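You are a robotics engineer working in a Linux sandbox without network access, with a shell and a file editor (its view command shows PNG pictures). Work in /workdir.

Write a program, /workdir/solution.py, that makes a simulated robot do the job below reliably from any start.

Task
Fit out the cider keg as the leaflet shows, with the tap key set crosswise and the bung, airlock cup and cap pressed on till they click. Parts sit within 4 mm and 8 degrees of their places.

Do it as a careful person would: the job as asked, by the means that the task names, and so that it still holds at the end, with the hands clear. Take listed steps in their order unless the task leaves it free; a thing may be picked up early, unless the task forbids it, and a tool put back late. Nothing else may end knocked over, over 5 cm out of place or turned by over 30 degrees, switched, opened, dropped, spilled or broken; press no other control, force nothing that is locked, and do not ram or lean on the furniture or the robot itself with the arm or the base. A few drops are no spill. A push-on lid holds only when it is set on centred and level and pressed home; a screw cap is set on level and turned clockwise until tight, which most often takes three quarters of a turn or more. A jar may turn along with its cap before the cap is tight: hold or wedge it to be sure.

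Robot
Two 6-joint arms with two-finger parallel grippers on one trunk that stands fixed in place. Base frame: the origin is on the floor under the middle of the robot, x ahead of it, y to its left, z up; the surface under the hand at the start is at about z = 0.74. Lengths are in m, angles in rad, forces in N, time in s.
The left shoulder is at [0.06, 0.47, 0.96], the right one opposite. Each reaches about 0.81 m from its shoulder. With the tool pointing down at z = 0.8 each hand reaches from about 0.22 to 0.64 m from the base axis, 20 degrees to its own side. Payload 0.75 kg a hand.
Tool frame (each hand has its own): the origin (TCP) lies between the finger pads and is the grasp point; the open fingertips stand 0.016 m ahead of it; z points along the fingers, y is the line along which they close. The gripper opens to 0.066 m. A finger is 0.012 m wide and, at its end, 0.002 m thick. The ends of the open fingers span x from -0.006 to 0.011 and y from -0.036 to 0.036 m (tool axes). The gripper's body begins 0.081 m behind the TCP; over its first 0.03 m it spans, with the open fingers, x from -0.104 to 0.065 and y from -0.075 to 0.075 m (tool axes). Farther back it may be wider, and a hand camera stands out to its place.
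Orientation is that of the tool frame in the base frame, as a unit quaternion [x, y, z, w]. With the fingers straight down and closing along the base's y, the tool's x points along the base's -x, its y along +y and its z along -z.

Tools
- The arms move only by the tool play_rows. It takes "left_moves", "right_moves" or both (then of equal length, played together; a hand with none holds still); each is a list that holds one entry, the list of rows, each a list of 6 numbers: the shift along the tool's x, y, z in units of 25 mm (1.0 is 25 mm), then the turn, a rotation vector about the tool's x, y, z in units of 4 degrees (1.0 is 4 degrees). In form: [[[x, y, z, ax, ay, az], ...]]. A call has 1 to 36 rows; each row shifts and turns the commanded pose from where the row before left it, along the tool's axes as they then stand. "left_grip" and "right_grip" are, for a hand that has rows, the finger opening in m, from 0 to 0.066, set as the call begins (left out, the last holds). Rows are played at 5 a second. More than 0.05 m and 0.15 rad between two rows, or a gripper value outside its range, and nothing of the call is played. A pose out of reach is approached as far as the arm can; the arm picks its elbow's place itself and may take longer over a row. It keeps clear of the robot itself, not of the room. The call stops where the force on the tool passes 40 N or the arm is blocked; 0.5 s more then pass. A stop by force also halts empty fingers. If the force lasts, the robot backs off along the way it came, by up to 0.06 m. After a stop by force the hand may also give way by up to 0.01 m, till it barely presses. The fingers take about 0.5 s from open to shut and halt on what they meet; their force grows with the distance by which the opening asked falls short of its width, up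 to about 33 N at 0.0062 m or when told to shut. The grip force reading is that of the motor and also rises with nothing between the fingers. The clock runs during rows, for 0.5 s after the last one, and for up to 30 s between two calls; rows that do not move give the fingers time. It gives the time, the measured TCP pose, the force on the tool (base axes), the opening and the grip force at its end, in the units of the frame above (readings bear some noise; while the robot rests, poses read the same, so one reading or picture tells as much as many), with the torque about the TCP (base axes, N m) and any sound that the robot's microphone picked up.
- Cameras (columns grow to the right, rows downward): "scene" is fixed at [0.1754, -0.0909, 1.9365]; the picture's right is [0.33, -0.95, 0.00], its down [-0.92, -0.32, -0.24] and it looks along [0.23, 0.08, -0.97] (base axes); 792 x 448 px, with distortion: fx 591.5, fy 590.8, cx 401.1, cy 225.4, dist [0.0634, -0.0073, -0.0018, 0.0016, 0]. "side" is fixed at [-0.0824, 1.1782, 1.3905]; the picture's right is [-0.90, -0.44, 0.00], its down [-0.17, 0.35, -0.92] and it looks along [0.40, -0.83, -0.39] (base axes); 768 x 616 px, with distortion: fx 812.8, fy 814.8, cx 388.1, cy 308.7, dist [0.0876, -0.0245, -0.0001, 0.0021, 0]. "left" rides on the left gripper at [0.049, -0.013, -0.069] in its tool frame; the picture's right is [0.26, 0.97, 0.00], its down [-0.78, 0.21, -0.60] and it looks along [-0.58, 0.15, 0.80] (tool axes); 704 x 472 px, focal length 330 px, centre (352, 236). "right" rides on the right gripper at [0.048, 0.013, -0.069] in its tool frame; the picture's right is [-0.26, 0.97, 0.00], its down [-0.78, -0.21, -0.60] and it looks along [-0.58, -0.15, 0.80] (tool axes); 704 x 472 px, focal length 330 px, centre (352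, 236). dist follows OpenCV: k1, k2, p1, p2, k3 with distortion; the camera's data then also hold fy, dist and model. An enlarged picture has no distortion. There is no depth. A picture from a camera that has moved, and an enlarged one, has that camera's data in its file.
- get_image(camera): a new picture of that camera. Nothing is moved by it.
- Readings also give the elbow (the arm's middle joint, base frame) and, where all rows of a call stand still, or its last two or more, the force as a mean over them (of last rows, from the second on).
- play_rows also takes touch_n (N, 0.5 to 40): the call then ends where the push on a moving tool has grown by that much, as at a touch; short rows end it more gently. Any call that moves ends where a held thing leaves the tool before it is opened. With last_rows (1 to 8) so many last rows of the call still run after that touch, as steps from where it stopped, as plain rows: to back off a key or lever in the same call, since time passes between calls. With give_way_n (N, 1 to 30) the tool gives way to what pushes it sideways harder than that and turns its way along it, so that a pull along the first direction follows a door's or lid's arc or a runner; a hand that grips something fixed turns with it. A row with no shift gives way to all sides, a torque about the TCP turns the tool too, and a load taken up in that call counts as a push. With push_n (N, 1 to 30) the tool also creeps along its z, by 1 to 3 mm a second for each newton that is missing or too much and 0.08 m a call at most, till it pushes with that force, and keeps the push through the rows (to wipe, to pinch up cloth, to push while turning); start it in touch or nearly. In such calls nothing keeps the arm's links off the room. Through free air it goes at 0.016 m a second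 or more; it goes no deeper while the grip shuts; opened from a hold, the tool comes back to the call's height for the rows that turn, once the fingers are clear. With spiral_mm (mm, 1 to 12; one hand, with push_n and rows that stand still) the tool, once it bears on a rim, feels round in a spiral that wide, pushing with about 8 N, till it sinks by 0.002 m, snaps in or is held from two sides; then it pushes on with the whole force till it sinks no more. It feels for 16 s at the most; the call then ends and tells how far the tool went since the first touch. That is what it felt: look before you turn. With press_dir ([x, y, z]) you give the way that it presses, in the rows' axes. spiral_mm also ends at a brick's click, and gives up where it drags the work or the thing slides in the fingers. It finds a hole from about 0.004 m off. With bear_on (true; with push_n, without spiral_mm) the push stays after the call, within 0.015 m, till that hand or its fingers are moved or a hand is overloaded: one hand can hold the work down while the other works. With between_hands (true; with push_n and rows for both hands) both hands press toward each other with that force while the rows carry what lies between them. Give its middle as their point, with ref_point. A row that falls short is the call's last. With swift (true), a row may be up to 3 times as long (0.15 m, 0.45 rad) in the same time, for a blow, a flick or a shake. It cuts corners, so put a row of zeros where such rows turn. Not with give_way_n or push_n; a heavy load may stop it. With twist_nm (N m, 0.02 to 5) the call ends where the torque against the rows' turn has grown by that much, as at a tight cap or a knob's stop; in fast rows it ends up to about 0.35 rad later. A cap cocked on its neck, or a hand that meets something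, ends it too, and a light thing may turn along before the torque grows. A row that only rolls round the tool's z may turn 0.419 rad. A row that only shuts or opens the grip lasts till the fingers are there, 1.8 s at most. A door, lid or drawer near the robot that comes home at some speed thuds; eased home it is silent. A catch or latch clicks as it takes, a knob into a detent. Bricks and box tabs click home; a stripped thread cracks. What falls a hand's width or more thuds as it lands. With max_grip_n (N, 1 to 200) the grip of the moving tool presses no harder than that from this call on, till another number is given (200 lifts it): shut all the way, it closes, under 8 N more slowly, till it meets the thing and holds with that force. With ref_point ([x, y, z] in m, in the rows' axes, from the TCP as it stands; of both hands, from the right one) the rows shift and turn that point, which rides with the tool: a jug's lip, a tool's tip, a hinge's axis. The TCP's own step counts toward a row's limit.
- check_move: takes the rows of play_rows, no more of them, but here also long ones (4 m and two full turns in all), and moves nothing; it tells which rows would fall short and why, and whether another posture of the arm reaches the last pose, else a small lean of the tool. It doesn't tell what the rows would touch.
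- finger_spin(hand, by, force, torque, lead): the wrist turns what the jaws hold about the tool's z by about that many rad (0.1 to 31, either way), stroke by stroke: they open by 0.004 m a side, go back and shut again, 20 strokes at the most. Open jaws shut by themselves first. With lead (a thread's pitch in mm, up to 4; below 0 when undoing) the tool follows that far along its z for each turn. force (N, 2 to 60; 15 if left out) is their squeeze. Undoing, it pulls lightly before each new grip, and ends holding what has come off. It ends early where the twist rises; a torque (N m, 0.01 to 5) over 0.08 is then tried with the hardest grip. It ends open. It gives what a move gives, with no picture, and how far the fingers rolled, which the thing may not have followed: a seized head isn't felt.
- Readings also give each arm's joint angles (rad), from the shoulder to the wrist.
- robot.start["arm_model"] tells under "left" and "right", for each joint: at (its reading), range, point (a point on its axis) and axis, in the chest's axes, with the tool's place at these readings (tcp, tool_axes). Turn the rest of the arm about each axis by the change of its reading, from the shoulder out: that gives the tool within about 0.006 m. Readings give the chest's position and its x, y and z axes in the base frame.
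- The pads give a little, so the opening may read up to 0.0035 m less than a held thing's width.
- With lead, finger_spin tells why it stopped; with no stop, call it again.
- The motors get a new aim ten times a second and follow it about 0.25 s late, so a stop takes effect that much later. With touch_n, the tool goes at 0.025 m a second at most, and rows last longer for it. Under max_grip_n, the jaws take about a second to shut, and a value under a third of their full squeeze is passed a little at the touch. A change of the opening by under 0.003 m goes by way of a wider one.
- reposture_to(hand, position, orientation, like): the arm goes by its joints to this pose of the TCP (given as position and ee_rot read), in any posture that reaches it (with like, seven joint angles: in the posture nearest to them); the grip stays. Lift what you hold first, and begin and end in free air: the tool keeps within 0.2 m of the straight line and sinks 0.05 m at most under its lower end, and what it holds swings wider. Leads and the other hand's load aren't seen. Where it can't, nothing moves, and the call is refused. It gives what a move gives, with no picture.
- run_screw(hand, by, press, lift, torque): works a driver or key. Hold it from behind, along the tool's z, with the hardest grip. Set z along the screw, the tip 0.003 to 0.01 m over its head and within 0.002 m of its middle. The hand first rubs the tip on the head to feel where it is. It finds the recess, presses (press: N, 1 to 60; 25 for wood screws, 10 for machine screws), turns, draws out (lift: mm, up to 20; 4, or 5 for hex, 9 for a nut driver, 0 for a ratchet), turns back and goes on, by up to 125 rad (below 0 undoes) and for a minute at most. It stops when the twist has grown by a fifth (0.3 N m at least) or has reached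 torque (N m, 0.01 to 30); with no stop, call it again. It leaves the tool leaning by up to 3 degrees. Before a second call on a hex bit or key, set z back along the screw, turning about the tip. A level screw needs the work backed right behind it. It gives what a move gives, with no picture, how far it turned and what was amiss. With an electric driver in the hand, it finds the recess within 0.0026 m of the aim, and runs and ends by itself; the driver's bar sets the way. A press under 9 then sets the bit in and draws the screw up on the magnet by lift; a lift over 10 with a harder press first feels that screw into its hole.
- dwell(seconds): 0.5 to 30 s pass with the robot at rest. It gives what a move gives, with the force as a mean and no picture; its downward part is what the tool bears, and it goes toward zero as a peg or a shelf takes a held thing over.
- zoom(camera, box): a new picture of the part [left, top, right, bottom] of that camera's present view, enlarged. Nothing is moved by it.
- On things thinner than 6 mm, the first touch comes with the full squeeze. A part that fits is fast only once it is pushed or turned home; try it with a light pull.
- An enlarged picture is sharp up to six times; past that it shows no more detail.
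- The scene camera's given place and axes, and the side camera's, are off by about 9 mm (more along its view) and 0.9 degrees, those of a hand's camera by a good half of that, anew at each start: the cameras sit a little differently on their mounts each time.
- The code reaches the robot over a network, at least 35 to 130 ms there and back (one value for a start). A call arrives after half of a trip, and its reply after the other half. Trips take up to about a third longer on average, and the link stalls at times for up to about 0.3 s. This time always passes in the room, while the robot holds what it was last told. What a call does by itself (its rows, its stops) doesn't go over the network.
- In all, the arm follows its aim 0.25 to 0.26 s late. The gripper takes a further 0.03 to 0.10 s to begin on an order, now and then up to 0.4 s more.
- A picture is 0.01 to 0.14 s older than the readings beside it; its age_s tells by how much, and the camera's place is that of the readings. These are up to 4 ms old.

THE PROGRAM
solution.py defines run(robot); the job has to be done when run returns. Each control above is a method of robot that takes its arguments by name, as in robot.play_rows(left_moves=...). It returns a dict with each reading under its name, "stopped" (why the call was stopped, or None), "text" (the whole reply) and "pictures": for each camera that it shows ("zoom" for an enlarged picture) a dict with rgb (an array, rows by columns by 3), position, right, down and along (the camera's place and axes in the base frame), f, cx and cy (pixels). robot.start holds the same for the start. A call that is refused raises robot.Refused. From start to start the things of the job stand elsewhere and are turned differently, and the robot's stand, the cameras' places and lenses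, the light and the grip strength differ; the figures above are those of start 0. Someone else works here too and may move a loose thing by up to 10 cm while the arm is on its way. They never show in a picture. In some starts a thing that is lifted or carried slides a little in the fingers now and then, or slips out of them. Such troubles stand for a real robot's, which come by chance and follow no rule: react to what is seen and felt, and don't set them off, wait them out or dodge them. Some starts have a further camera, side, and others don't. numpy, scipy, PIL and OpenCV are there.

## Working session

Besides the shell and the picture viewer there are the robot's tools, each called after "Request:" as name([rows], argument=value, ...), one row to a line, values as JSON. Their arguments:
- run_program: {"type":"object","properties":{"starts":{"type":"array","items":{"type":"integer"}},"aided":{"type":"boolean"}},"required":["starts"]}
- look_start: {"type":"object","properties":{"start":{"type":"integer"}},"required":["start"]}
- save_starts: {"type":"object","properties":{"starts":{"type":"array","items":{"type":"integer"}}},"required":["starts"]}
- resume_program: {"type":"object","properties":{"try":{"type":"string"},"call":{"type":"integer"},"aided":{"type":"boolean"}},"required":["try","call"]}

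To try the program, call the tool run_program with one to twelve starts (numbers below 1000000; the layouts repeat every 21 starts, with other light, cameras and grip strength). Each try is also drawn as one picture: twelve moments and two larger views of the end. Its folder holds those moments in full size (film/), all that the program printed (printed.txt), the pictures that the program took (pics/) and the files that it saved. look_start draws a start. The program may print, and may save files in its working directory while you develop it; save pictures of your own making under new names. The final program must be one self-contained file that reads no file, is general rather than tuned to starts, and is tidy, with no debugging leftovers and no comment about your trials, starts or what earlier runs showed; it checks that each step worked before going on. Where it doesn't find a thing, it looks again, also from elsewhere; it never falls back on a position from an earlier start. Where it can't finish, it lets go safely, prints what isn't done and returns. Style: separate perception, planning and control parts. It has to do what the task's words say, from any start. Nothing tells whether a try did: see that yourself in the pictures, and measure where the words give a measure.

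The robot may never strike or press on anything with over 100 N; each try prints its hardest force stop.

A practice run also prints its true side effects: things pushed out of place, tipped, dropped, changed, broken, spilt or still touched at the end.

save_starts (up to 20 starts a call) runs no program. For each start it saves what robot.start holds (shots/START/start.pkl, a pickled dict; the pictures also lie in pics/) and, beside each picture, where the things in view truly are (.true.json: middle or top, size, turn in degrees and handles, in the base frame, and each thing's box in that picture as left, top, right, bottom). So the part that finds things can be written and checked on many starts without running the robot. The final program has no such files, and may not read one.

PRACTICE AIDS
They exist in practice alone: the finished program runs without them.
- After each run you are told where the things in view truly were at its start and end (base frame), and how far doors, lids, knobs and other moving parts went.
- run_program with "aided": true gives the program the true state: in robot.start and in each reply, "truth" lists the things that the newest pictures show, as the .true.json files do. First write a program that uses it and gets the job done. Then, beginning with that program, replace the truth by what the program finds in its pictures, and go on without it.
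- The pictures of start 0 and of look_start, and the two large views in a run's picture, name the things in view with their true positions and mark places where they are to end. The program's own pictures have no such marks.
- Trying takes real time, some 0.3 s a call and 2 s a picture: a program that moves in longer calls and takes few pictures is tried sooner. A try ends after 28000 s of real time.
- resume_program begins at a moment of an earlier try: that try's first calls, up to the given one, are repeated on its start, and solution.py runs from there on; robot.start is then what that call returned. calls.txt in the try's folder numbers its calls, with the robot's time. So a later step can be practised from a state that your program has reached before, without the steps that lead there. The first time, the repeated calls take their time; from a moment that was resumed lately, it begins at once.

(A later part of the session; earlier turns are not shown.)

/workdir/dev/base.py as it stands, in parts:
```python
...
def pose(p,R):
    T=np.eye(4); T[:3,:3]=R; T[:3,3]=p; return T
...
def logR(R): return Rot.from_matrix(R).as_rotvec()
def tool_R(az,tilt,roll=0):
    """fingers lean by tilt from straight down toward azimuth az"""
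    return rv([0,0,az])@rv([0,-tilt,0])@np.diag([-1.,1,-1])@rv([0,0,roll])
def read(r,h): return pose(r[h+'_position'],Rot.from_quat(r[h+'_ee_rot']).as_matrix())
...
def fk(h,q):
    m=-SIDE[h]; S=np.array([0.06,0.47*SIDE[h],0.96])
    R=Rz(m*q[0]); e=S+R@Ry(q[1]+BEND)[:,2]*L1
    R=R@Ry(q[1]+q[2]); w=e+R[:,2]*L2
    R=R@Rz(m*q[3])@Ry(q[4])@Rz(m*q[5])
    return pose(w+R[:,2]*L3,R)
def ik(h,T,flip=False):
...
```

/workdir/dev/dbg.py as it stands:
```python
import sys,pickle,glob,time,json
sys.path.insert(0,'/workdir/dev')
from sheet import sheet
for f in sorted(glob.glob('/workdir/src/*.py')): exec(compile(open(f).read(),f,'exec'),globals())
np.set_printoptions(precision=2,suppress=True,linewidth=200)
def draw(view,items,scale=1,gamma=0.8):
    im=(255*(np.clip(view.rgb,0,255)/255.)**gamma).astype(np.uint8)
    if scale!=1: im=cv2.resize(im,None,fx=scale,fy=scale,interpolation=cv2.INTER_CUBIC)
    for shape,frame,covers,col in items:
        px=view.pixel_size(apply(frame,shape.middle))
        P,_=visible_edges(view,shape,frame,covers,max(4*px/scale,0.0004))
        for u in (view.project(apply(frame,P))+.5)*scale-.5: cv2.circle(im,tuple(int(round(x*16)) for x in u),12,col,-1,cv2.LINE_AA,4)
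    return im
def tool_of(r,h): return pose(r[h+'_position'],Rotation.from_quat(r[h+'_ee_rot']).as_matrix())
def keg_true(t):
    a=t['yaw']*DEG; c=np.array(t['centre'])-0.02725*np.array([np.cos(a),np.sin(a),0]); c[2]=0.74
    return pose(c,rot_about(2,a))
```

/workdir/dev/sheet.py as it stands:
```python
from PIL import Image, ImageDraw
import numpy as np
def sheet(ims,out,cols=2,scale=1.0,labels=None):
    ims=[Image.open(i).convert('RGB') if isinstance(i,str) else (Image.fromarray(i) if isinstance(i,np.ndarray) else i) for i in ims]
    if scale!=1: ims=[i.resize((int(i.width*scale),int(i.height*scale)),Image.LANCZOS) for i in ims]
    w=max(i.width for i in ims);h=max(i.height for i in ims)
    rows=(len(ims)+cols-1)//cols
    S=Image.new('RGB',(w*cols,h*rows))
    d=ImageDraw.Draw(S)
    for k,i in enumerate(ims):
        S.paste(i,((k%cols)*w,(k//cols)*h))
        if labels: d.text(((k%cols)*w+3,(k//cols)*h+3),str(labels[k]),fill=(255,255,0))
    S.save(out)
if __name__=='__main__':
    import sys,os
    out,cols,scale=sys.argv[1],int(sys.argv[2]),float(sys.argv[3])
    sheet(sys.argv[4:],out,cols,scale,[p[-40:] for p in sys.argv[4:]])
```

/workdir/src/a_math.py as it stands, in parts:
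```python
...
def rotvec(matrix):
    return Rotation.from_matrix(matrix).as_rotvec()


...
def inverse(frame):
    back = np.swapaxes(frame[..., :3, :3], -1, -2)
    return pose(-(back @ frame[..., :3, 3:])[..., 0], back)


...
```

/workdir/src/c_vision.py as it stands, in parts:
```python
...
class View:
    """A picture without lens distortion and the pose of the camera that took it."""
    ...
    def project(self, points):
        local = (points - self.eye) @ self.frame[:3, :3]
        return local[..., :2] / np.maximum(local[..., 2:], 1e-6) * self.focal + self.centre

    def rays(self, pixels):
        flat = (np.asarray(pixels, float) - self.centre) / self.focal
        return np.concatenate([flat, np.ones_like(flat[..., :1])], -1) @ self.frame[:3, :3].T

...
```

Request:
run_program(starts=[0,10])

```text
start 0: the program ran to its end; ended at 73 s after 67 calls; force stops 0; side effects: none; picture: runs/008_start0/film.png
truly, at the start (base frame, m): oak keg middle [0.424, 0.105, 0.831], turned -160.0 degrees; tap key middle [0.545, 0.334, 0.811], turned -112.0 degrees; dial thermometer middle [0.291, 0.416, 0.778], turned -178.0 degrees; airlock bell middle [0.446, -0.281, 0.763], turned 42.0 degrees; bored bung middle [0.403, 0.336, 0.755], turned -109.0 degrees; airlock cup middle [0.323, -0.269, 0.779], turned -42.0 degrees; airlock cap middle [0.434, -0.351, 0.753], turned -129.0 degrees; low fitting block middle [0.54, -0.2, 0.754], turned -90.0 degrees; tall fitting block middle [0.557, 0.364, 0.776], turned -112.0 degrees
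truly, at the end (base frame, m): oak keg middle [0.424, 0.105, 0.831], turned -160.0 degrees; tap key middle [0.545, 0.334, 0.811], turned -112.0 degrees; dial thermometer middle [0.291, 0.416, 0.778], turned -178.0 degrees; airlock bell middle [0.446, -0.281, 0.763], turned 42.0 degrees; bored bung middle [0.403, 0.336, 0.755], turned -109.0 degrees; airlock cup middle [0.323, -0.269, 0.779], turned -42.0 degrees; airlock cap middle [0.434, -0.351, 0.753], turned -129.0 degrees; low fitting block middle [0.54, -0.2, 0.754], turned -90.0 degrees
, 0.22, 0.05]
2 [ 9.4 16.9 12.3 11.3 13.7  8.4] [-3.4 -6.9 -4.3 -3.3 -7.7 -0.4] [-3.6, 3.4, -2.3] [0.01, 0.11, 0.06]
1 [ 5.4 16.9 12.3  6.3  4.7  8.4] [ -2.4 -11.9  -8.3  -2.3  -1.7  -4.4] [-0.7, -1.5, -1.3] [0.04, 0.21, 0.07]
0 [ 2.4 16.9  8.3  3.3  2.7  5.4] [ -2.4 -16.9  -8.3  -3.3  -2.7  -5.4] [-2.0, 0.2, -2.6] [0.09, 0.21, 0.11]
-1 [ 0.4 16.9 -1.7 -0.7  4.7  1.4] [ -3.4 -21.9  -2.3  -3.3  -7.7  -5.4] [-1.8, 1.4, -4.7] [-0.12, -0.01, 0.02]
-2 [-4.6 16.9 -3.7 -2.7  0.7 -3.6] [ -1.4 -26.9  -4.3  -5.3  -6.7  -4.4] [-2.3, -0.2, -5.4] [0.1, 0.04, 0.01]
-3 [ -8.6  15.9  -5.7  -2.7  -2.3 -15.6] [ -0.4 -30.9  -6.3  -9.3  -6.7   3.6] [-0.7, -0.3, -4.3] [0.05, 0.19, 0.08]
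-4 [-11.6  11.9 -10.7  -7.7  -6.3 -17.6] [ -0.4 -31.9  -5.3  -8.3  -5.7   1.6] [-0.8, -0.2, -5.3] [0.01, 0.02, 0.01]
dwell [-11.6   9.9 -12.7  -7.7  -6.3 -17.6] [0.5, -1.1, -4.3]
dwell [-11.6   8.9 -13.7  -7.7  -6.3 -17.6] [2.2, -1.7, -2.9]
dwell [-11.6   6.9 -15.7  -7.7  -6.3 -17.6] [3.4, -2.8, -2.1]
every row is in reach
-0.03 dp [-3.3 -2.6  4.6] dr [ 0.4  -0.23  0.11] F [-5.0, -6.2, -2.1] None
time: 69.1
left_position: [0.3553, 0.0501, 1.0885]
left_ee_rot: [0.561, 0.572, -0.426, 0.42]
left_contact_force: [6.1, -4.2, -0.5]
left_moment: [0.09, -0.09, 0.13]
left_finger_gap: 0.0659
left_grasp_force: 0.1
left_joint angles: [0.66, 0.11, 0.0, 1.822, 1.491, 0.859, -1.785]
left_elbow: [0.1329, 0.4
0.0 dp [-3.  -3.1  3.5] dr [ 0.4  -0.07  0.09] F [-6.7, -7.7, -1.6] None
time: 69.9
left_position: [0.3551, 0.0501, 1.0885]
left_ee_rot: [0.561, 0.572, -0.426, 0.42]
left_contact_force: [4.7, -3.5, -0.7]
left_moment: [0.1, -0.04, 0.13]
left_finger_gap: 0.0659
left_grasp_force: 0.1
left_joint angles: [0.66, 0.11, 0.0, 1.822, 1.491, 0.86, -1.785]
left_elbow: [0.1329, 0.414
0.02 dp [-1.8 -2.9  3.6] dr [ 0.4  -0.07  0.09] F [-5.9, -7.5, -2.0] None
time: 70.7
left_position: [0.355, 0.0502, 1.0886]
left_ee_rot: [0.561, 0.572, -0.426, 0.42]
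left_contact_force: [5.5, -4.5, -0.8]
left_moment: [0.07, -0.05, 0.12]
left_finger_gap: 0.0659
left_grasp_force: 0.0
left_joint angles: [0.66, 0.11, 0.0, 1.822, 1.491, 0.86, -1.785]
left_elbow: [0.1329, 0.414
0.04 dp [-1.8 -3.2  4.3] dr [ 0.4  -0.07  0.09] F [-6.6, -8.9, -2.0] None
time: 71.5
left_position: [0.3547, 0.0503, 1.0887]
left_ee_rot: [0.561, 0.572, -0.426, 0.42]
left_contact_force: [4.7, -4.1, -1.0]
left_moment: [0.08, -0.07, 0.08]
left_finger_gap: 0.0659
left_grasp_force: 0.0
left_joint angles: [0.66, 0.11, 0.0, 1.822, 1.492, 0.86, -1.785]
left_elbow: [0.1329, 0.41

start 10: the program ran to its end; ended at 71 s after 67 calls; force stops 0; side effects: none; picture: runs/008_start10/film.png
truly, at the start (base frame, m): oak keg middle [0.563, -0.198, 0.831], turned 111.0 degrees; tap key middle [0.636, 0.114, 0.811], turned -54.0 degrees; dial thermometer middle [0.34, 0.253, 0.778], turned -49.0 degrees; airlock bell middle [0.281, -0.212, 0.763], turned -13.0 degrees; bored bung middle [0.337, 0.148, 0.755], turned 55.0 degrees; airlock cup middle [0.376, -0.217, 0.779], turned 63.0 degrees; airlock cap middle [0.299, -0.331, 0.753], turned -130.0 degrees; low fitting block middle [0.54, -0.4, 0.754], turned -90.0 degrees; tall fitting block middle [0.616, 0.14, 0.776], turned -54.0 degrees
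truly, at the end (base frame, m): oak keg middle [0.563, -0.198, 0.831], turned 111.0 degrees; tap key middle [0.636, 0.114, 0.811], turned -54.0 degrees; dial thermometer middle [0.34, 0.253, 0.778], turned -49.0 degrees; airlock bell middle [0.281, -0.212, 0.763], turned -13.0 degrees; bored bung middle [0.337, 0.148, 0.755], turned 55.0 degrees; airlock cup middle [0.376, -0.217, 0.779], turned 63.0 degrees; airlock cap middle [0.299, -0.331, 0.753], turned -130.0 degrees; tall fitting block middle [0.616, 0.14, 0.776], turned -54.0 degrees
.4  8.9 21.3 25.3  9.7 -1.6] [  2.6   1.1 -13.3 -17.3  -3.7   9.6] [-3.2, 2.2, -1.5] [0.03, 0.16, 0.06]
1 [-3.6  6.9 17.3 24.3  4.7 -8.6] [  6.6  -1.9 -13.3 -20.3  -1.7  12.6] [-4.2, 2.5, -4.3] [0.07, 0.05, 0.02]
0 [ -4.6   6.9  12.3  24.3   4.7 -12.6] [  4.6  -6.9 -12.3 -24.3  -4.7  12.6] [-3.5, 2.3, -3.9] [-0.05, -0.02, -0.01]
-1 [ -8.6   6.9  10.3  17.3   0.7 -15.6] [  5.6 -11.9 -14.3 -21.3  -3.7  11.6] [-2.1, 1.1, -3.1] [0.07, 0.2, 0.07]
-2 [ -8.6   6.9   5.3   6.3  -0.3 -14.6] [  2.6 -16.9 -13.3 -14.3  -5.7   6.6] [0.6, -1.2, -3.0] [0.15, 0.26, 0.1]
-3 [ -8.6   6.9   0.3   4.3  -4.3 -14.6] [ -0.4 -21.9 -12.3 -16.3  -4.7   2.6] [-0.2, -0.4, -3.7] [0.14, 0.23, 0.1]
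-4 [-11.6   4.9  -6.7   1.3  -6.3 -19.6] [ -0.4 -24.9  -9.3 -17.3  -5.7   3.6] [0.7, -1.0, -4.2] [0.12, 0.05, 0.0]
dwell [-13.6   2.9  -8.7   1.3  -9.3 -19.6] [3.1, -2.6, -1.9]
dwell [-13.6   2.9 -10.7   1.3  -9.3 -19.6] [4.6, -3.0, -1.5]
dwell [-13.6   1.9 -10.7   1.3  -9.3 -19.6] [3.2, -3.8, -0.9]
every row is in reach
-0.03 dp [-1.5 -4.7  0.3] dr [-0.33 -0.46  0.23] F [-5.8, -5.7, -1.7] None
time: 67.1
left_position: [0.3538, 0.0497, 1.0927]
left_ee_rot: [0.56, 0.57, -0.428, 0.422]
left_contact_force: [5.5, -5.5, -0.7]
left_moment: [0.1, -0.08, 0.12]
left_finger_gap: 0.0659
left_grasp_force: 0.0
left_joint angles: [0.661, 0.105, 0.0, 1.822, 1.497, 0.86, -1.785]
left_elbow: [0.131, 0.414
0.0 dp [-1.4 -4.5  2. ] dr [-0.08 -0.07  0.09] F [-5.1, -6.9, -2.4] None
time: 67.9
left_position: [0.3536, 0.0497, 1.0928]
left_ee_rot: [0.56, 0.57, -0.428, 0.422]
left_contact_force: [4.8, -3.8, 0.3]
left_moment: [0.09, -0.07, 0.15]
left_finger_gap: 0.0659
left_grasp_force: 0.1
left_joint angles: [0.661, 0.103, 0.0, 1.822, 1.497, 0.86, -1.785]
left_elbow: [0.131, 0.415
0.02 dp [-2.  -4.   1.1] dr [-0.17 -0.23  0.11] F [-5.2, -6.9, -1.5] None
time: 68.7
left_position: [0.3535, 0.0498, 1.0928]
left_ee_rot: [0.56, 0.57, -0.428, 0.422]
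left_contact_force: [5.7, -4.4, -1.0]
left_moment: [0.08, -0.07, 0.17]
left_finger_gap: 0.0659
left_grasp_force: 0.0
left_joint angles: [0.661, 0.103, 0.0, 1.822, 1.497, 0.86, -1.785]
left_elbow: [0.131, 0.41
0.04 dp [-1.6 -2.7  1.6] dr [-0.17 -0.23  0.11] F [-5.8, -7.7, -1.5] None
time: 69.4
left_position: [0.3533, 0.0496, 1.0928]
left_ee_rot: [0.56, 0.57, -0.428, 0.422]
left_contact_force: [5.4, -4.4, -0.6]
left_moment: [0.1, -0.09, 0.14]
left_finger_gap: 0.0659
left_grasp_force: 0.0
left_joint angles: [0.663, 0.103, 0.0, 1.822, 1.497, 0.86, -1.787]
left_elbow: [0.131, 0.415
```

```bash
cd /workdir; head -53 runs/008_start0/printed.txt | cut -c1-90; ls runs/008_start0/pics; python dev/sheet.py /tmp/s.png 2 0.8 runs/008_start0/pics/*left.png runs/008_start0/pics/*right.png runs/008_start0/pics/*side.png
```

```text
1 [-3.6 -0.1 -3.7  8.3 16.7 -1.6] [  6.6   5.1   7.7  -4.3 -13.7   5.6] [-3.7, 3.5, -1.0] 
2 [ 2.4  1.9 -1.7  8.3 13.7  8.4] [ 3.6  8.1  9.7 -0.3 -7.7 -0.4] [1.2, -0.4, 4.8] [0.07, 
3 [ 5.4  9.9  1.3 10.3 11.7 12.4] [ 3.6  5.1 10.7  1.7 -2.7 -0.4] [1.5, -1.1, 4.0] [0.0, -
4 [ 7.4 13.9  7.3 13.3 13.7 13.4] [ 4.6  6.1  8.7  2.7 -1.7  2.6] [1.9, -0.5, 3.3] [0.13, 
5 [10.4 18.9 12.3 17.3 14.7 17.4] [4.6 6.1 7.7 2.7 0.3 2.6] [1.1, -0.2, 3.2] [0.0, -0.02, 
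6 [12.4 23.9 17.3 24.3 16.7 19.4] [ 5.6  6.1  6.7 -0.3  1.3  4.6] [-0.7, 1.0, 1.8] [-0.08,
7 [16.4 30.9 19.3 32.3 23.7 20.4] [ 4.6  4.1  8.7 -4.3 -2.7  7.6] [-1.8, 2.5, 0.7] [-0.05,
8 [19.4 37.9 21.3 36.3 28.7 26.4] [ 4.6  2.1 10.7 -4.3 -4.7  5.6] [-1.2, 2.1, 1.7] [-0.06,
9 [21.4 41.9 24.3 39.3 28.7 27.4] [ 5.6  3.1 11.7 -3.3 -1.7  8.6] [-1.0, -0.1, 2.4] [-0.06
8 [22.4 41.9 26.3 37.3 30.7 31.4] [ 1.6 -1.9  5.7 -5.3 -6.7  0.6] [-2.3, 2.6, -0.2] [-0.16
7 [22.4 41.9 26.3 32.3 25.7 24.4] [-1.4 -6.9  1.7 -4.3 -4.7  3.6] [0.4, -1.3, 1.4] [0.1, 0
6 [19.4 41.9 26.3 29.3 21.7 24.4] [ -1.4 -11.9  -2.3  -5.3  -3.7  -0.4] [0.2, -1.1, -1.0] 
5 [19.4 41.9 22.3 20.3 14.7 24.4] [ -4.4 -16.9  -2.3  -0.3   0.3  -4.4] [2.2, -1.3, 0.1] [
4 [14.4 41.9 21.3 22.3 14.7 19.4] [ -2.4 -21.9  -5.3  -6.3  -2.7  -3.4] [-2.3, 0.5, -4.7] 
3 [10.4 41.9 15.3 18.3 13.7 15.4] [ -1.4 -26.9  -3.3  -6.3  -4.7  -3.4] [2.5, -2.5, -2.2] 
2 [ 5.4 39.9 10.3 17.3  6.7  3.4] [  0.6 -29.9  -2.3  -9.3  -0.7   4.6] [4.9, -4.0, -1.7] 
1 [ 3.4 36.9 10.3  8.3  4.7 -0.6] [ -0.4 -31.9  -6.3  -4.3  -1.7   4.6] [-0.6, -1.7, -4.1]
0 [ 2.4 27.9  1.3  6.3  0.7 -1.6] [ -2.4 -27.9  -1.3  -6.3  -0.7   1.6] [5.0, -3.8, 0.0] [
-1 [ -4.6  25.9   0.3   8.3   0.7 -10.6] [  1.6 -30.9  -4.3 -12.3  -3.7   6.6] [0.0, -0.3,
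-2 [ -6.6  25.9  -8.7   3.3   0.7 -12.6] [  0.6 -35.9   0.7 -11.3  -6.7   4.6] [-0.2, 0.0,
-3 [ -6.6  16.9 -10.7  -3.7  -4.3 -12.6] [ -2.4 -31.9  -1.3  -8.3  -4.7   0.6] [2.1, -2.1,
-4 [-10.6  13.9 -15.7  -7.7  -6.3 -14.6] [ -1.4 -33.9  -0.3  -8.3  -5.7  -1.4] [0.3, -0.4,
-5 [-13.6   8.9 -20.7 -10.7  -4.3 -19.6] [ -1.4 -33.9   0.7  -9.3 -10.7  -0.4] [1.2, -0.7,
-6 [-17.6  -2.1 -20.7 -16.7 -11.3 -19.6] [ -0.4 -27.9  -3.3  -7.3  -6.7  -4.4] [3.6, -3.4,
-7 [-20.6  -4.1 -24.7 -17.7 -13.3 -33.6] [ -0.4 -30.9  -3.3 -10.3  -7.7   5.6] [0.0, -0.6,
-8 [-22.6  -9.1 -25.7 -21.7 -16.3 -33.6] [ -1.4 -30.9  -6.3 -10.3  -7.7   1.6] [0.1, 0.0, 
-9 [-22.6 -12.1 -36.7 -33.7 -16.3 -33.6] [ -4.4 -32.9   0.7  -2.3 -10.7  -2.4] [-0.8, -0.4
-8 [-24.6 -12.1 -36.7 -30.7 -23.3 -33.6] [  0.6 -27.9   4.7  -1.3  -0.7   1.6] [7.2, -4.8,
-7 [-24.6 -12.1 -36.7 -17.7 -18.3 -34.6] [  3.6 -22.9   8.7 -10.3  -2.7   6.6] [3.7, -2.1,
-6 [-20.6 -12.1 -34.7 -17.7 -11.3 -31.6] [  2.6 -17.9  10.7  -6.3  -6.7   7.6] [5.8, -3.6,
-5 [-17.6 -12.1 -27.7 -19.7 -14.3 -22.6] [  2.6 -12.9   7.7  -0.3  -0.7   2.6] [4.9, -2.3,
-4 [-17.6 -12.1 -18.7 -12.7 -14.3 -22.6] [ 5.6 -7.9  2.7 -3.3  2.3  6.6] [5.1, -2.1, 2.9] 
-3 [-13.6 -12.1 -15.7  -7.7 -11.3 -19.6] [ 4.6 -2.9  3.7 -4.3  2.3  7.6] [1.0, -1.1, 1.4] 
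-2 [-10.6 -12.1 -12.7  -5.7  -7.3 -10.6] [ 4.6  2.1  4.7 -2.3  1.3  2.6] [1.5, -2.3, 2.8] 
-1 [ -6.6 -11.1 -10.7  -0.7  -2.3  -5.6] [ 3.6  6.1  6.7 -3.3 -0.7  1.6] [0.0, 0.1, 0.5] [
0 [-3.6 -5.1 -6.7  1.3 -0.3 -1.6] [ 3.6  5.1  6.7 -1.3  0.3  1.6] [0.9, 0.9, 3.5] [-0.06, 
1 [-1.6 -4.1  1.3  3.3 -0.3 -0.6] [4.6 9.1 2.7 0.7 3.3 4.6] [1.3, -0.1, 3.8] [0.08, -0.01,
2 [3.4 2.9 5.3 6.3 0.7 5.4] [2.6 7.1 2.7 1.7 5.3 2.6] [-0.2, -0.2, 1.8] [-0.05, -0.19, -0.
3 [ 5.4  6.9  8.3 10.3  4.7  6.4] [3.6 8.1 3.7 1.7 4.3 5.6] [1.0, -0.1, 3.4] [-0.04, -0.18
4 [ 7.4 11.9 10.3 18.3  9.7  6.4] [ 4.6  8.1  5.7 -2.3  2.3  9.6] [0.9, 0.1, 3.1] [-0.01, 
5 [10.4 16.9 17.3 22.3  9.7 10.4] [ 4.6  8.1  2.7 -2.3  5.3  9.6] [0.6, -0.3, 3.9] [0.05, 
4 [10.4 16.9 17.3 25.3 13.7 10.4] [ 1.6  3.1 -1.3 -9.3 -1.7  5.6] [-5.2, 4.0, -1.8] [-0.09
3 [10.4 16.9 17.3 15.3 13.7 10.4] [-1.4 -1.9 -5.3 -3.3 -4.7  1.6] [-3.9, 3.1, -0.4] [0.09,
2 [ 9.4 16.9 12.3 11.3 13.7  8.4] [-3.4 -6.9 -4.3 -3.3 -7.7 -0.4] [-3.6, 3.4, -2.3] [0.01,
1 [ 5.4 16.9 12.3  6.3  4.7  8.4] [ -2.4 -11.9  -8.3  -2.3  -1.7  -4.4] [-0.7, -1.5, -1.3]
0 [ 2.4 16.9  8.3  3.3  2.7  5.4] [ -2.4 -16.9  -8.3  -3.3  -2.7  -5.4] [-2.0, 0.2, -2.6] 
-1 [ 0.4 16.9 -1.7 -0.7  4.7  1.4] [ -3.4 -21.9  -2.3  -3.3  -7.7  -5.4] [-1.8, 1.4, -4.7]
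-2 [-4.6 16.9 -3.7 -2.7  0.7 -3.6] [ -1.4 -26.9  -4.3  -5.3  -6.7  -4.4] [-2.3, -0.2, -5.4
-3 [ -8.6  15.9  -5.7  -2.7  -2.3 -15.6] [ -0.4 -30.9  -6.3  -9.3  -6.7   3.6] [-0.7, -0.3
-4 [-11.6  11.9 -10.7  -7.7  -6.3 -17.6] [ -0.4 -31.9  -5.3  -8.3  -5.7   1.6] [-0.8, -0.2
dwell [-11.6   9.9 -12.7  -7.7  -6.3 -17.6] [0.5, -1.1, -4.3]
dwell [-11.6   8.9 -13.7  -7.7  -6.3 -17.6] [2.2, -1.7, -2.9]
dwell [-11.6   6.9 -15.7  -7.7  -6.3 -17.6] [3.4, -2.8, -2.1]
000_left.json
000_left.png
000_right.json
000_right.png
000_scene.json
000_scene.png
000_side.json
000_side.png
076_left.json
076_left.png
077_right.json
077_right.png
078_side.json
078_side.png
```

```bash
cd /workdir; cat > /tmp/a.py <<'E'
import sys,re; sys.path.insert(0,'dev')
from base import *
def jac(h,q):
    T=fk(h,q); J=np.zeros((6,6))
    for i in range(6):
        d=np.zeros(6); d[i]=1e-6; U=fk(h,q+d); J[:3,i]=(U[:3,3]-T[:3,3])/1e-6; J[3:,i]=logR(U[:3,:3]@T[:3,:3].T)/1e-6
    return J
q0=ik('left',pose([0.5,0.2,1.05],tool_R(-0.3,0.7))); J=jac('left',q0); print(q0); print(J)
for s in (0,10):
    L=[[float(x) for x in re.findall(r'-?\d+\.?\d*',l)] for l in open(f'runs/008_start{s}/printed.txt').read().split('\n')[:50]]
    L=np.array([l for l in L if len(l)==19]); k=L[:,0]; e=L[:,7:13]; F=L[:,13:]
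    up=np.r_[1,np.sign(np.diff(k))]
    runlen=np.zeros(len(k))
    for i in range(1,len(k)): runlen[i]=runlen[i-1]+1 if up[i]==up[i-1] else 0
    R=[]
    for u in (1,-1):
        m=(up==u)&(runlen>=7 if u<0 else (runlen>=7)|((np.arange(len(k))<9)&(runlen>2))); print(u,m.sum(),'mean',e[m].mean(0).round(1),'sd',e[m].std(0).round(1),'tau',(F[m].mean(0)@J).round(2)); R.append(e[m]-e[m].mean(0))
    R=np.vstack(R); print('cart sd',(R@J.T).std(0)); print(np.corrcoef(R.T).round(1))
E
python /tmp/a.py
```

```text
[ 0.6316  0.1241  1.6057 -0.3083  0.7633  0.4836]
[[-0.27    0.0726 -0.1616 -0.083  -0.1017  0.    ]
 [-0.44   -0.0531  0.1182 -0.1022  0.1287  0.    ]
 [ 0.     -0.5145 -0.4179 -0.0414 -0.1139  0.    ]
 [ 0.      0.5904  0.5904 -0.7969  0.6014 -0.6154]
 [ 0.      0.8071  0.8071  0.583   0.7407  0.1904]
 [-1.     -0.     -0.      0.1584  0.2996  0.7648]]
1 13 mean [ 4.4  6.1  6.5 -0.9  0.8  5.1] sd [0.8 2.  2.9 2.5 3.  2.8] tau [-0.17 -1.43 -1.17 -0.23 -0.39 -0.06]
-1 13 mean [ -1.  -31.7  -2.8  -8.3  -6.1   1.7] sd [1.4 2.2 2.7 2.7 2.8 3.1] tau [0.24 2.15 1.43 0.27 0.31 0.05]
cart sd [0.4723 0.5237 0.9698 2.1452 3.1412 2.2766]
[[ 1.  -0.1 -0.1 -0.5  0.   0.6]
 [-0.1  1.  -0.7  0.3  0.6 -0.1]
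 [-0.1 -0.7  1.  -0.1 -0.7 -0.2]
 [-0.5  0.3 -0.1  1.   0.3 -0.5]
 [ 0.   0.6 -0.7  0.3  1.   0.2]
 [ 0.6 -0.1 -0.2 -0.5  0.2  1. ]]
1 13 mean [  6.7  14.3  -0.3 -12.1   6.1   7.1] sd [1.6 1.5 2.4 3.9 3.4 3.5] tau [-0.27 -1.46 -1.27 -0.23 -0.44 -0.03]
-1 13 mean [  0.4 -24.4 -12.  -17.5  -3.1   5.9] sd [1.5 1.5 2.7 3.6 2.  5.1] tau [0.23 2.35 1.45 0.23 0.32 0.02]
cart sd [0.5732 0.6693 1.0067 3.0791 2.662  2.5705]
[[ 1.   0.2  0.3 -0.7 -0.2  0.6]
 [ 0.2  1.  -0.3 -0.2  0.  -0. ]
 [ 0.3 -0.3  1.  -0.2 -0.2  0.3]
 [-0.7 -0.2 -0.2  1.   0.1 -0.7]
 [-0.2  0.  -0.2  0.1  1.  -0.1]
 [ 0.6 -0.   0.3 -0.7 -0.1  1. ]]
```

View /tmp/s.png

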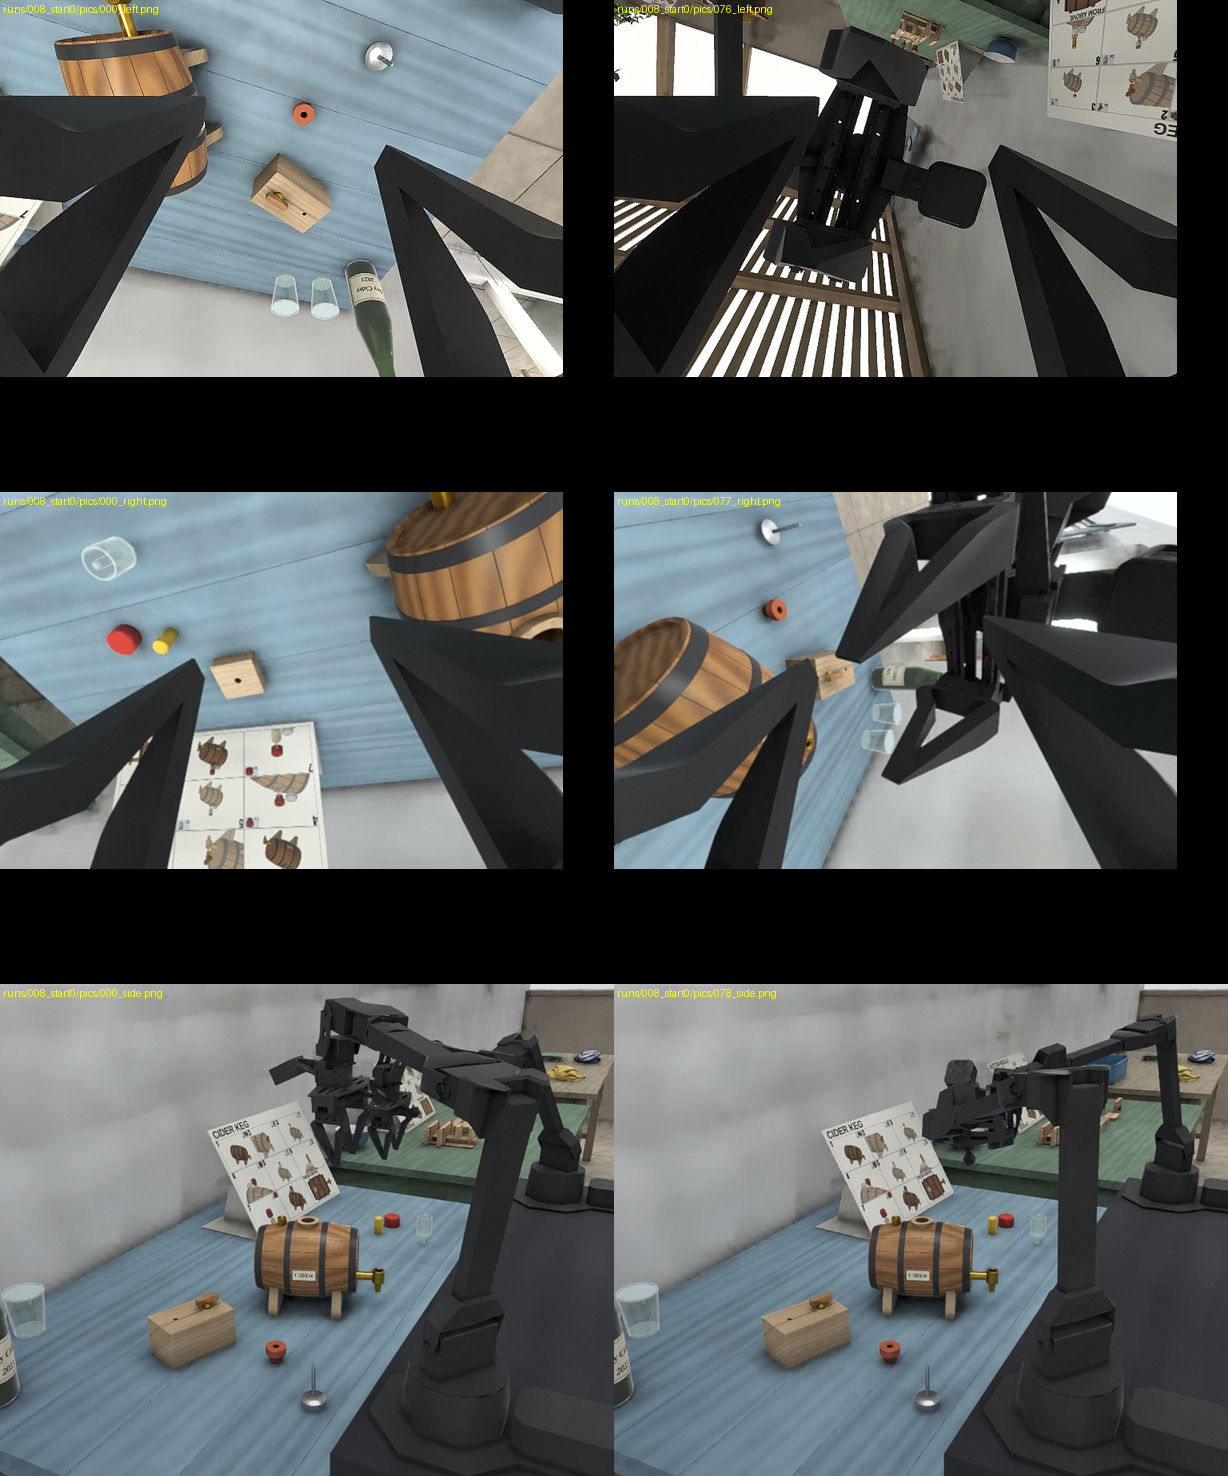

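```bash
cd /workdir; cat > /tmp/a.py <<'E'
exec(open('/workdir/dev/dbg.py').read())
D=pickle.load(open('runs/007_start0/data.pkl','rb'))
F=[o for o in D['out'] if o['name']=='finger' and o['cam']=='left']
ims=[]
for o in F[:6]:
    im=(255*(o['pic']['rgb']/255.)**0.5).astype(np.uint8); print(o['r']['left_finger_gap'])
    for x in range(0,704,50): cv2.putText(im,str(x),(x,468),0,.35,(255,255,0),1); cv2.line(im,(x,472),(x,455),(255,255,0))
    for y in range(0,472,50): cv2.putText(im,str(y),(2,y),0,.35,(255,255,0),1); cv2.line(im,(0,y),(25,y),(255,255,0))
    ims.append(im)
sheet(ims,'/tmp/s.png',2)
o=F[0]; v=View.of(o['pic']); print((inverse(tool_of(o['r'],'left'))@v.frame).round(4).tolist())
E
python /tmp/a.py
```

```text
0.0659
0.05
0.036
0.022
0.0101
0.0
[[0.2549, -0.7769, -0.5757, 0.0497], [0.967, 0.2039, 0.1529, -0.0127], [-0.0014, -0.5957, 0.8032, -0.0684], [0.0, 0.0, 0.0, 1.0]]
```

View /tmp/s.png

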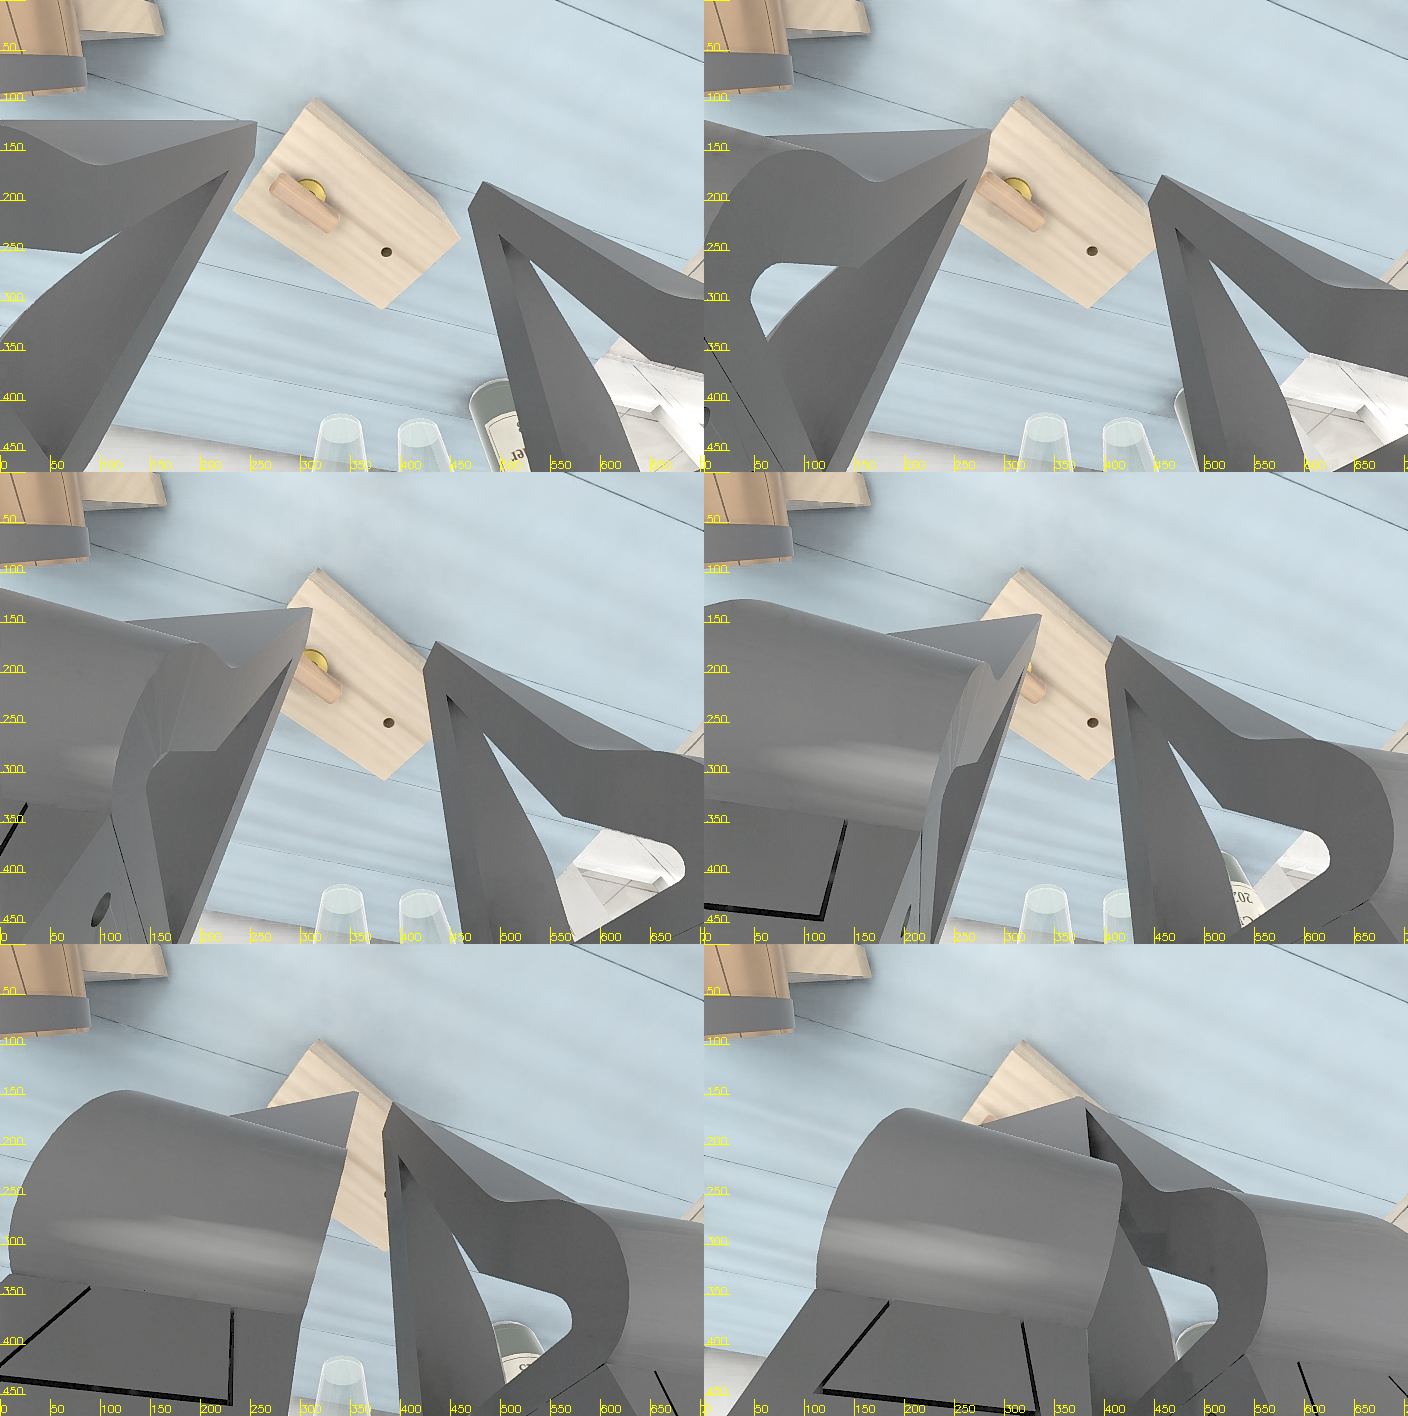

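```bash
cd /workdir; cat > /tmp/a.py <<'E'
exec(open('/workdir/dev/dbg.py').read())
from scipy.optimize import least_squares
ms={h:[] for h in SIDES}
for s in range(40):
    st=pickle.load(open(f'shots/{s}/start.pkl','rb'))
    for h in SIDES:
        v=View.of(st['pictures'][h]); M=inverse(tool_of(st,h))@v.frame; ms[h].append(np.r_[M[:3,3]*1e3,rotvec(M[:3,:3])/DEG,v.focal,v.centre])
for h in SIDES: print(h,np.mean(ms[h],0),np.std(ms[h],0))
D=pickle.load(open('runs/007_start0/data.pkl','rb'))
o=[o for o in D['out'] if o['name']=='finger' and o['cam']=='left'][0]
v=View.of(o['pic']); v=v.at(inverse(tool_of(o['r'],'left'))@v.frame)
def tri(obs):
    f=lambda X: np.concatenate([v.project(np.array([X[0],s*(g/2+X[1]),X[2]])*MM)-p for g,s,p in obs])
    r=least_squares(f,[0,0,0.]); return r.x,r.fun.round(1)
print('A',tri([(66,-1,(257,122)),(66,1,(484,182)),(36,-1,(313,136)),(36,1,(437,169)),(10,-1,(359,148)),(10,1,(393,158))]))
print('B',tri([(66,-1,(254,152)),(66,1,(468,209)),(36,-1,(308,165)),(36,1,(423,196)),(10,1,(383,188))]))
print('apex',tri([(66,-1,(228,170)),(66,1,(500,234)),(36,-1,(292,186)),(36,1,(447,222)),(10,1,(399,212))]))
def onplane(p,y):
    r=v.rays(p); return (v.eye+r*(y*MM-v.eye[1])/r[1])/MM
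for p in [(413,163),(402,193),(432,452),(500,235),(540,266),(605,268),(640,280),(665,300),(690,360),(665,430),(520,335),(625,385)]: print(p,onplane(p,11),onplane(p,13))
E
python /tmp/a.py
```

```text
left [ 47.85 -12.57 -69.29 -31.17 -23.97  72.42 330.3  351.5  235.5 ] [0.95 1.06 0.21 0.07 0.07 0.06 0.   0.   0.  ]
right [ 47.72  12.69 -69.32 -25.66 -33.38 100.79 330.3  351.5  235.5 ] [0.31 0.26 0.28 0.08 0.08 0.06 0.   0.   0.  ]
A (array([20.73, -2.61,  7.51]), array([-14.1,  -2.5,   1.3,  -1.1,  -4.9,   0.1,  -6.4,  -1.9,   2.6,   1.6, -12.4,  -3.6]))
B (array([13.32, -3.15,  6.36]), array([-12.1,   0.2,   3.2,  -2.1,  -3.6,   2.1,  -4.8,  -1.8, -13.1,  -5.3]))
apex (array([15.74, -1.43, -8.51]), array([-14.4,  -1.5,   2.5,   0.4,  -2.2,  -0.1,  -6.1,  -1.7, -14.8,  -4.6]))
(413, 163) [20.36 11.    8.24] [17.88 13.   14.72]
(402, 193) [12.08 11.    7.4 ] [ 8.9  13.   13.81]
(432, 452) [  3.39  11.   -49.72] [ -0.53  13.   -48.14]
(500, 235) [ 31.2   11.   -36.04] [ 29.63  13.   -33.3 ]
(540, 266) [ 33.31  11.   -43.97] [ 31.92  13.   -41.9 ]
(605, 268) [ 37.92  11.   -49.18] [ 36.92  13.   -47.56]
(640, 280) [ 39.16  11.   -51.74] [ 38.26  13.   -50.33]
(665, 300) [ 39.38  11.   -53.8 ] [ 38.5   13.   -52.56]
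(690, 360) [ 37.95  11.   -57.21] [ 36.96  13.   -56.27]
(665, 430) [ 34.    11.   -59.44] [ 32.67  13.   -58.68]
(520, 335) [ 27.    11.   -47.57] [ 25.08  13.   -45.81]
(625, 385) [ 33.52  11.   -56.36] [ 32.15  13.   -55.34]
```

```bash
cd /workdir; cat > /tmp/a.py <<'E'
exec(open('/workdir/dev/dbg.py').read())
from scipy.optimize import least_squares
D=pickle.load(open('runs/007_start0/data.pkl','rb'))
o=[o for o in D['out'] if o['name']=='finger' and o['cam']=='left'][0]
v=View.of(o['pic']); v=v.at(inverse(tool_of(o['r'],'left'))@v.frame)
O=[[(66,-1,(257,122)),(66,1,(484,182)),(36,-1,(313,136)),(36,1,(437,169)),(10,-1,(359,148)),(10,1,(393,158))],
[(66,-1,(254,152)),(66,1,(468,209)),(36,-1,(308,165)),(36,1,(423,196)),(10,1,(383,188))],
[(66,-1,(228,170)),(66,1,(500,234)),(36,-1,(292,186)),(36,1,(447,222)),(10,1,(399,212))],
[(66,-1,(82,253)),(66,1,(652,361)),(50,-1,(155,267)),(50,1,(605,352)),(36,-1,(215,278)),(36,1,(564,344)),(22,1,(520,333)),(10,1,(478,326))]]
f=lambda x: np.concatenate([v.project(np.array([X[0],x[0]+s*(g/2+X[1]),X[2]])*MM)-p for X,obs in zip(x[1:].reshape(-1,3),O) for g,s,p in obs])
r=least_squares(f,np.zeros(13)); print(r.x[0],r.x[1:].reshape(-1,3),r.fun.round(1))
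def onplane(p,y):
    rr=v.rays(p); return (v.eye+rr*((y+r.x[0])*MM-v.eye[1])/rr[1])/MM
for p in [(413,163),(402,193),(432,452),(500,235),(540,266),(605,268),(640,280),(665,300),(690,360),(665,430),(520,335),(625,385)]: print(p,onplane(p,11),onplane(p,12))
for p in [(524,452),(668,283)]: print(p,onplane(p,33),onplane(p,34),onplane(p,45))
ims=[]
for s in (0,1,2,3,5,8,13,17,22,30,33,38):
    st=pickle.load(open(f'shots/{s}/start.pkl','rb'))
    im=(255*(st['pictures']['left']['rgb']/255.)**0.5).astype(np.uint8)[60:300,150:600].copy()
    for p in [(257,122),(484,182)]: cv2.circle(im,(p[0]-150,p[1]-60),3,(255,0,0),-1)
    ims.append(im)
sheet(ims,'/tmp/s.png',3)
E
python /tmp/a.py
```

```text
2.9723786240551346 [[ 17.09  -0.38  17.19]
 [  7.98  -0.51  17.41]
 [ 10.67   1.59   0.49]
 [ 18.35   6.23 -39.44]] [-2.2  0.3  0.5 -1.5 -0.7  0.9 -0.9 -0.7  0.7  0.9 -0.9 -0.9 -1.4  2.6  1.3 -2.7 -1.3  2.5  0.2 -0.7 -1.6 -2.7 -1.7  1.3  0.3 -0.3  0.1  0.3 -0.2 -0.4 -1.  -1.6 -0.8  2.7 -1.4 -3.9  0.3  1.9  0.4
 -2.9  1.5  1.8  0.  -2.3  0.7  1.   3.9  1.1]
(413, 163) [16.67 13.97 17.87] [15.43 14.97 21.11]
(402, 193) [ 7.35 13.97 16.92] [ 5.76 14.97 20.13]
(432, 452) [ -2.43  13.97 -47.37] [ -4.39  14.97 -46.58]
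(500, 235) [ 28.87  13.97 -31.97] [ 28.09  14.97 -30.61]
(540, 266) [ 31.25  13.97 -40.9 ] [ 30.55  14.97 -39.86]
(605, 268) [ 36.44  13.97 -46.77] [ 35.94  14.97 -45.95]
(640, 280) [ 37.83  13.97 -49.65] [ 37.38  14.97 -48.95]
(665, 300) [ 38.08  13.97 -51.96] [ 37.64  14.97 -51.34]
(690, 360) [ 36.47  13.97 -55.81] [ 35.97  14.97 -55.34]
(665, 430) [ 32.03  13.97 -58.31] [ 31.36  14.97 -57.93]
(520, 335) [ 24.14  13.97 -44.96] [ 23.18  14.97 -44.07]
(625, 385) [ 31.48  13.97 -54.84] [ 30.8   14.97 -54.34]
(524, 452) [ -8.75  35.97 -43.09] [ -9.95  36.97 -42.57] [-23.18  47.97 -36.84]
(668, 283) [ 30.28  35.97 -36.99] [ 29.88  36.97 -36.34] [ 25.49  47.97 -29.24]
```

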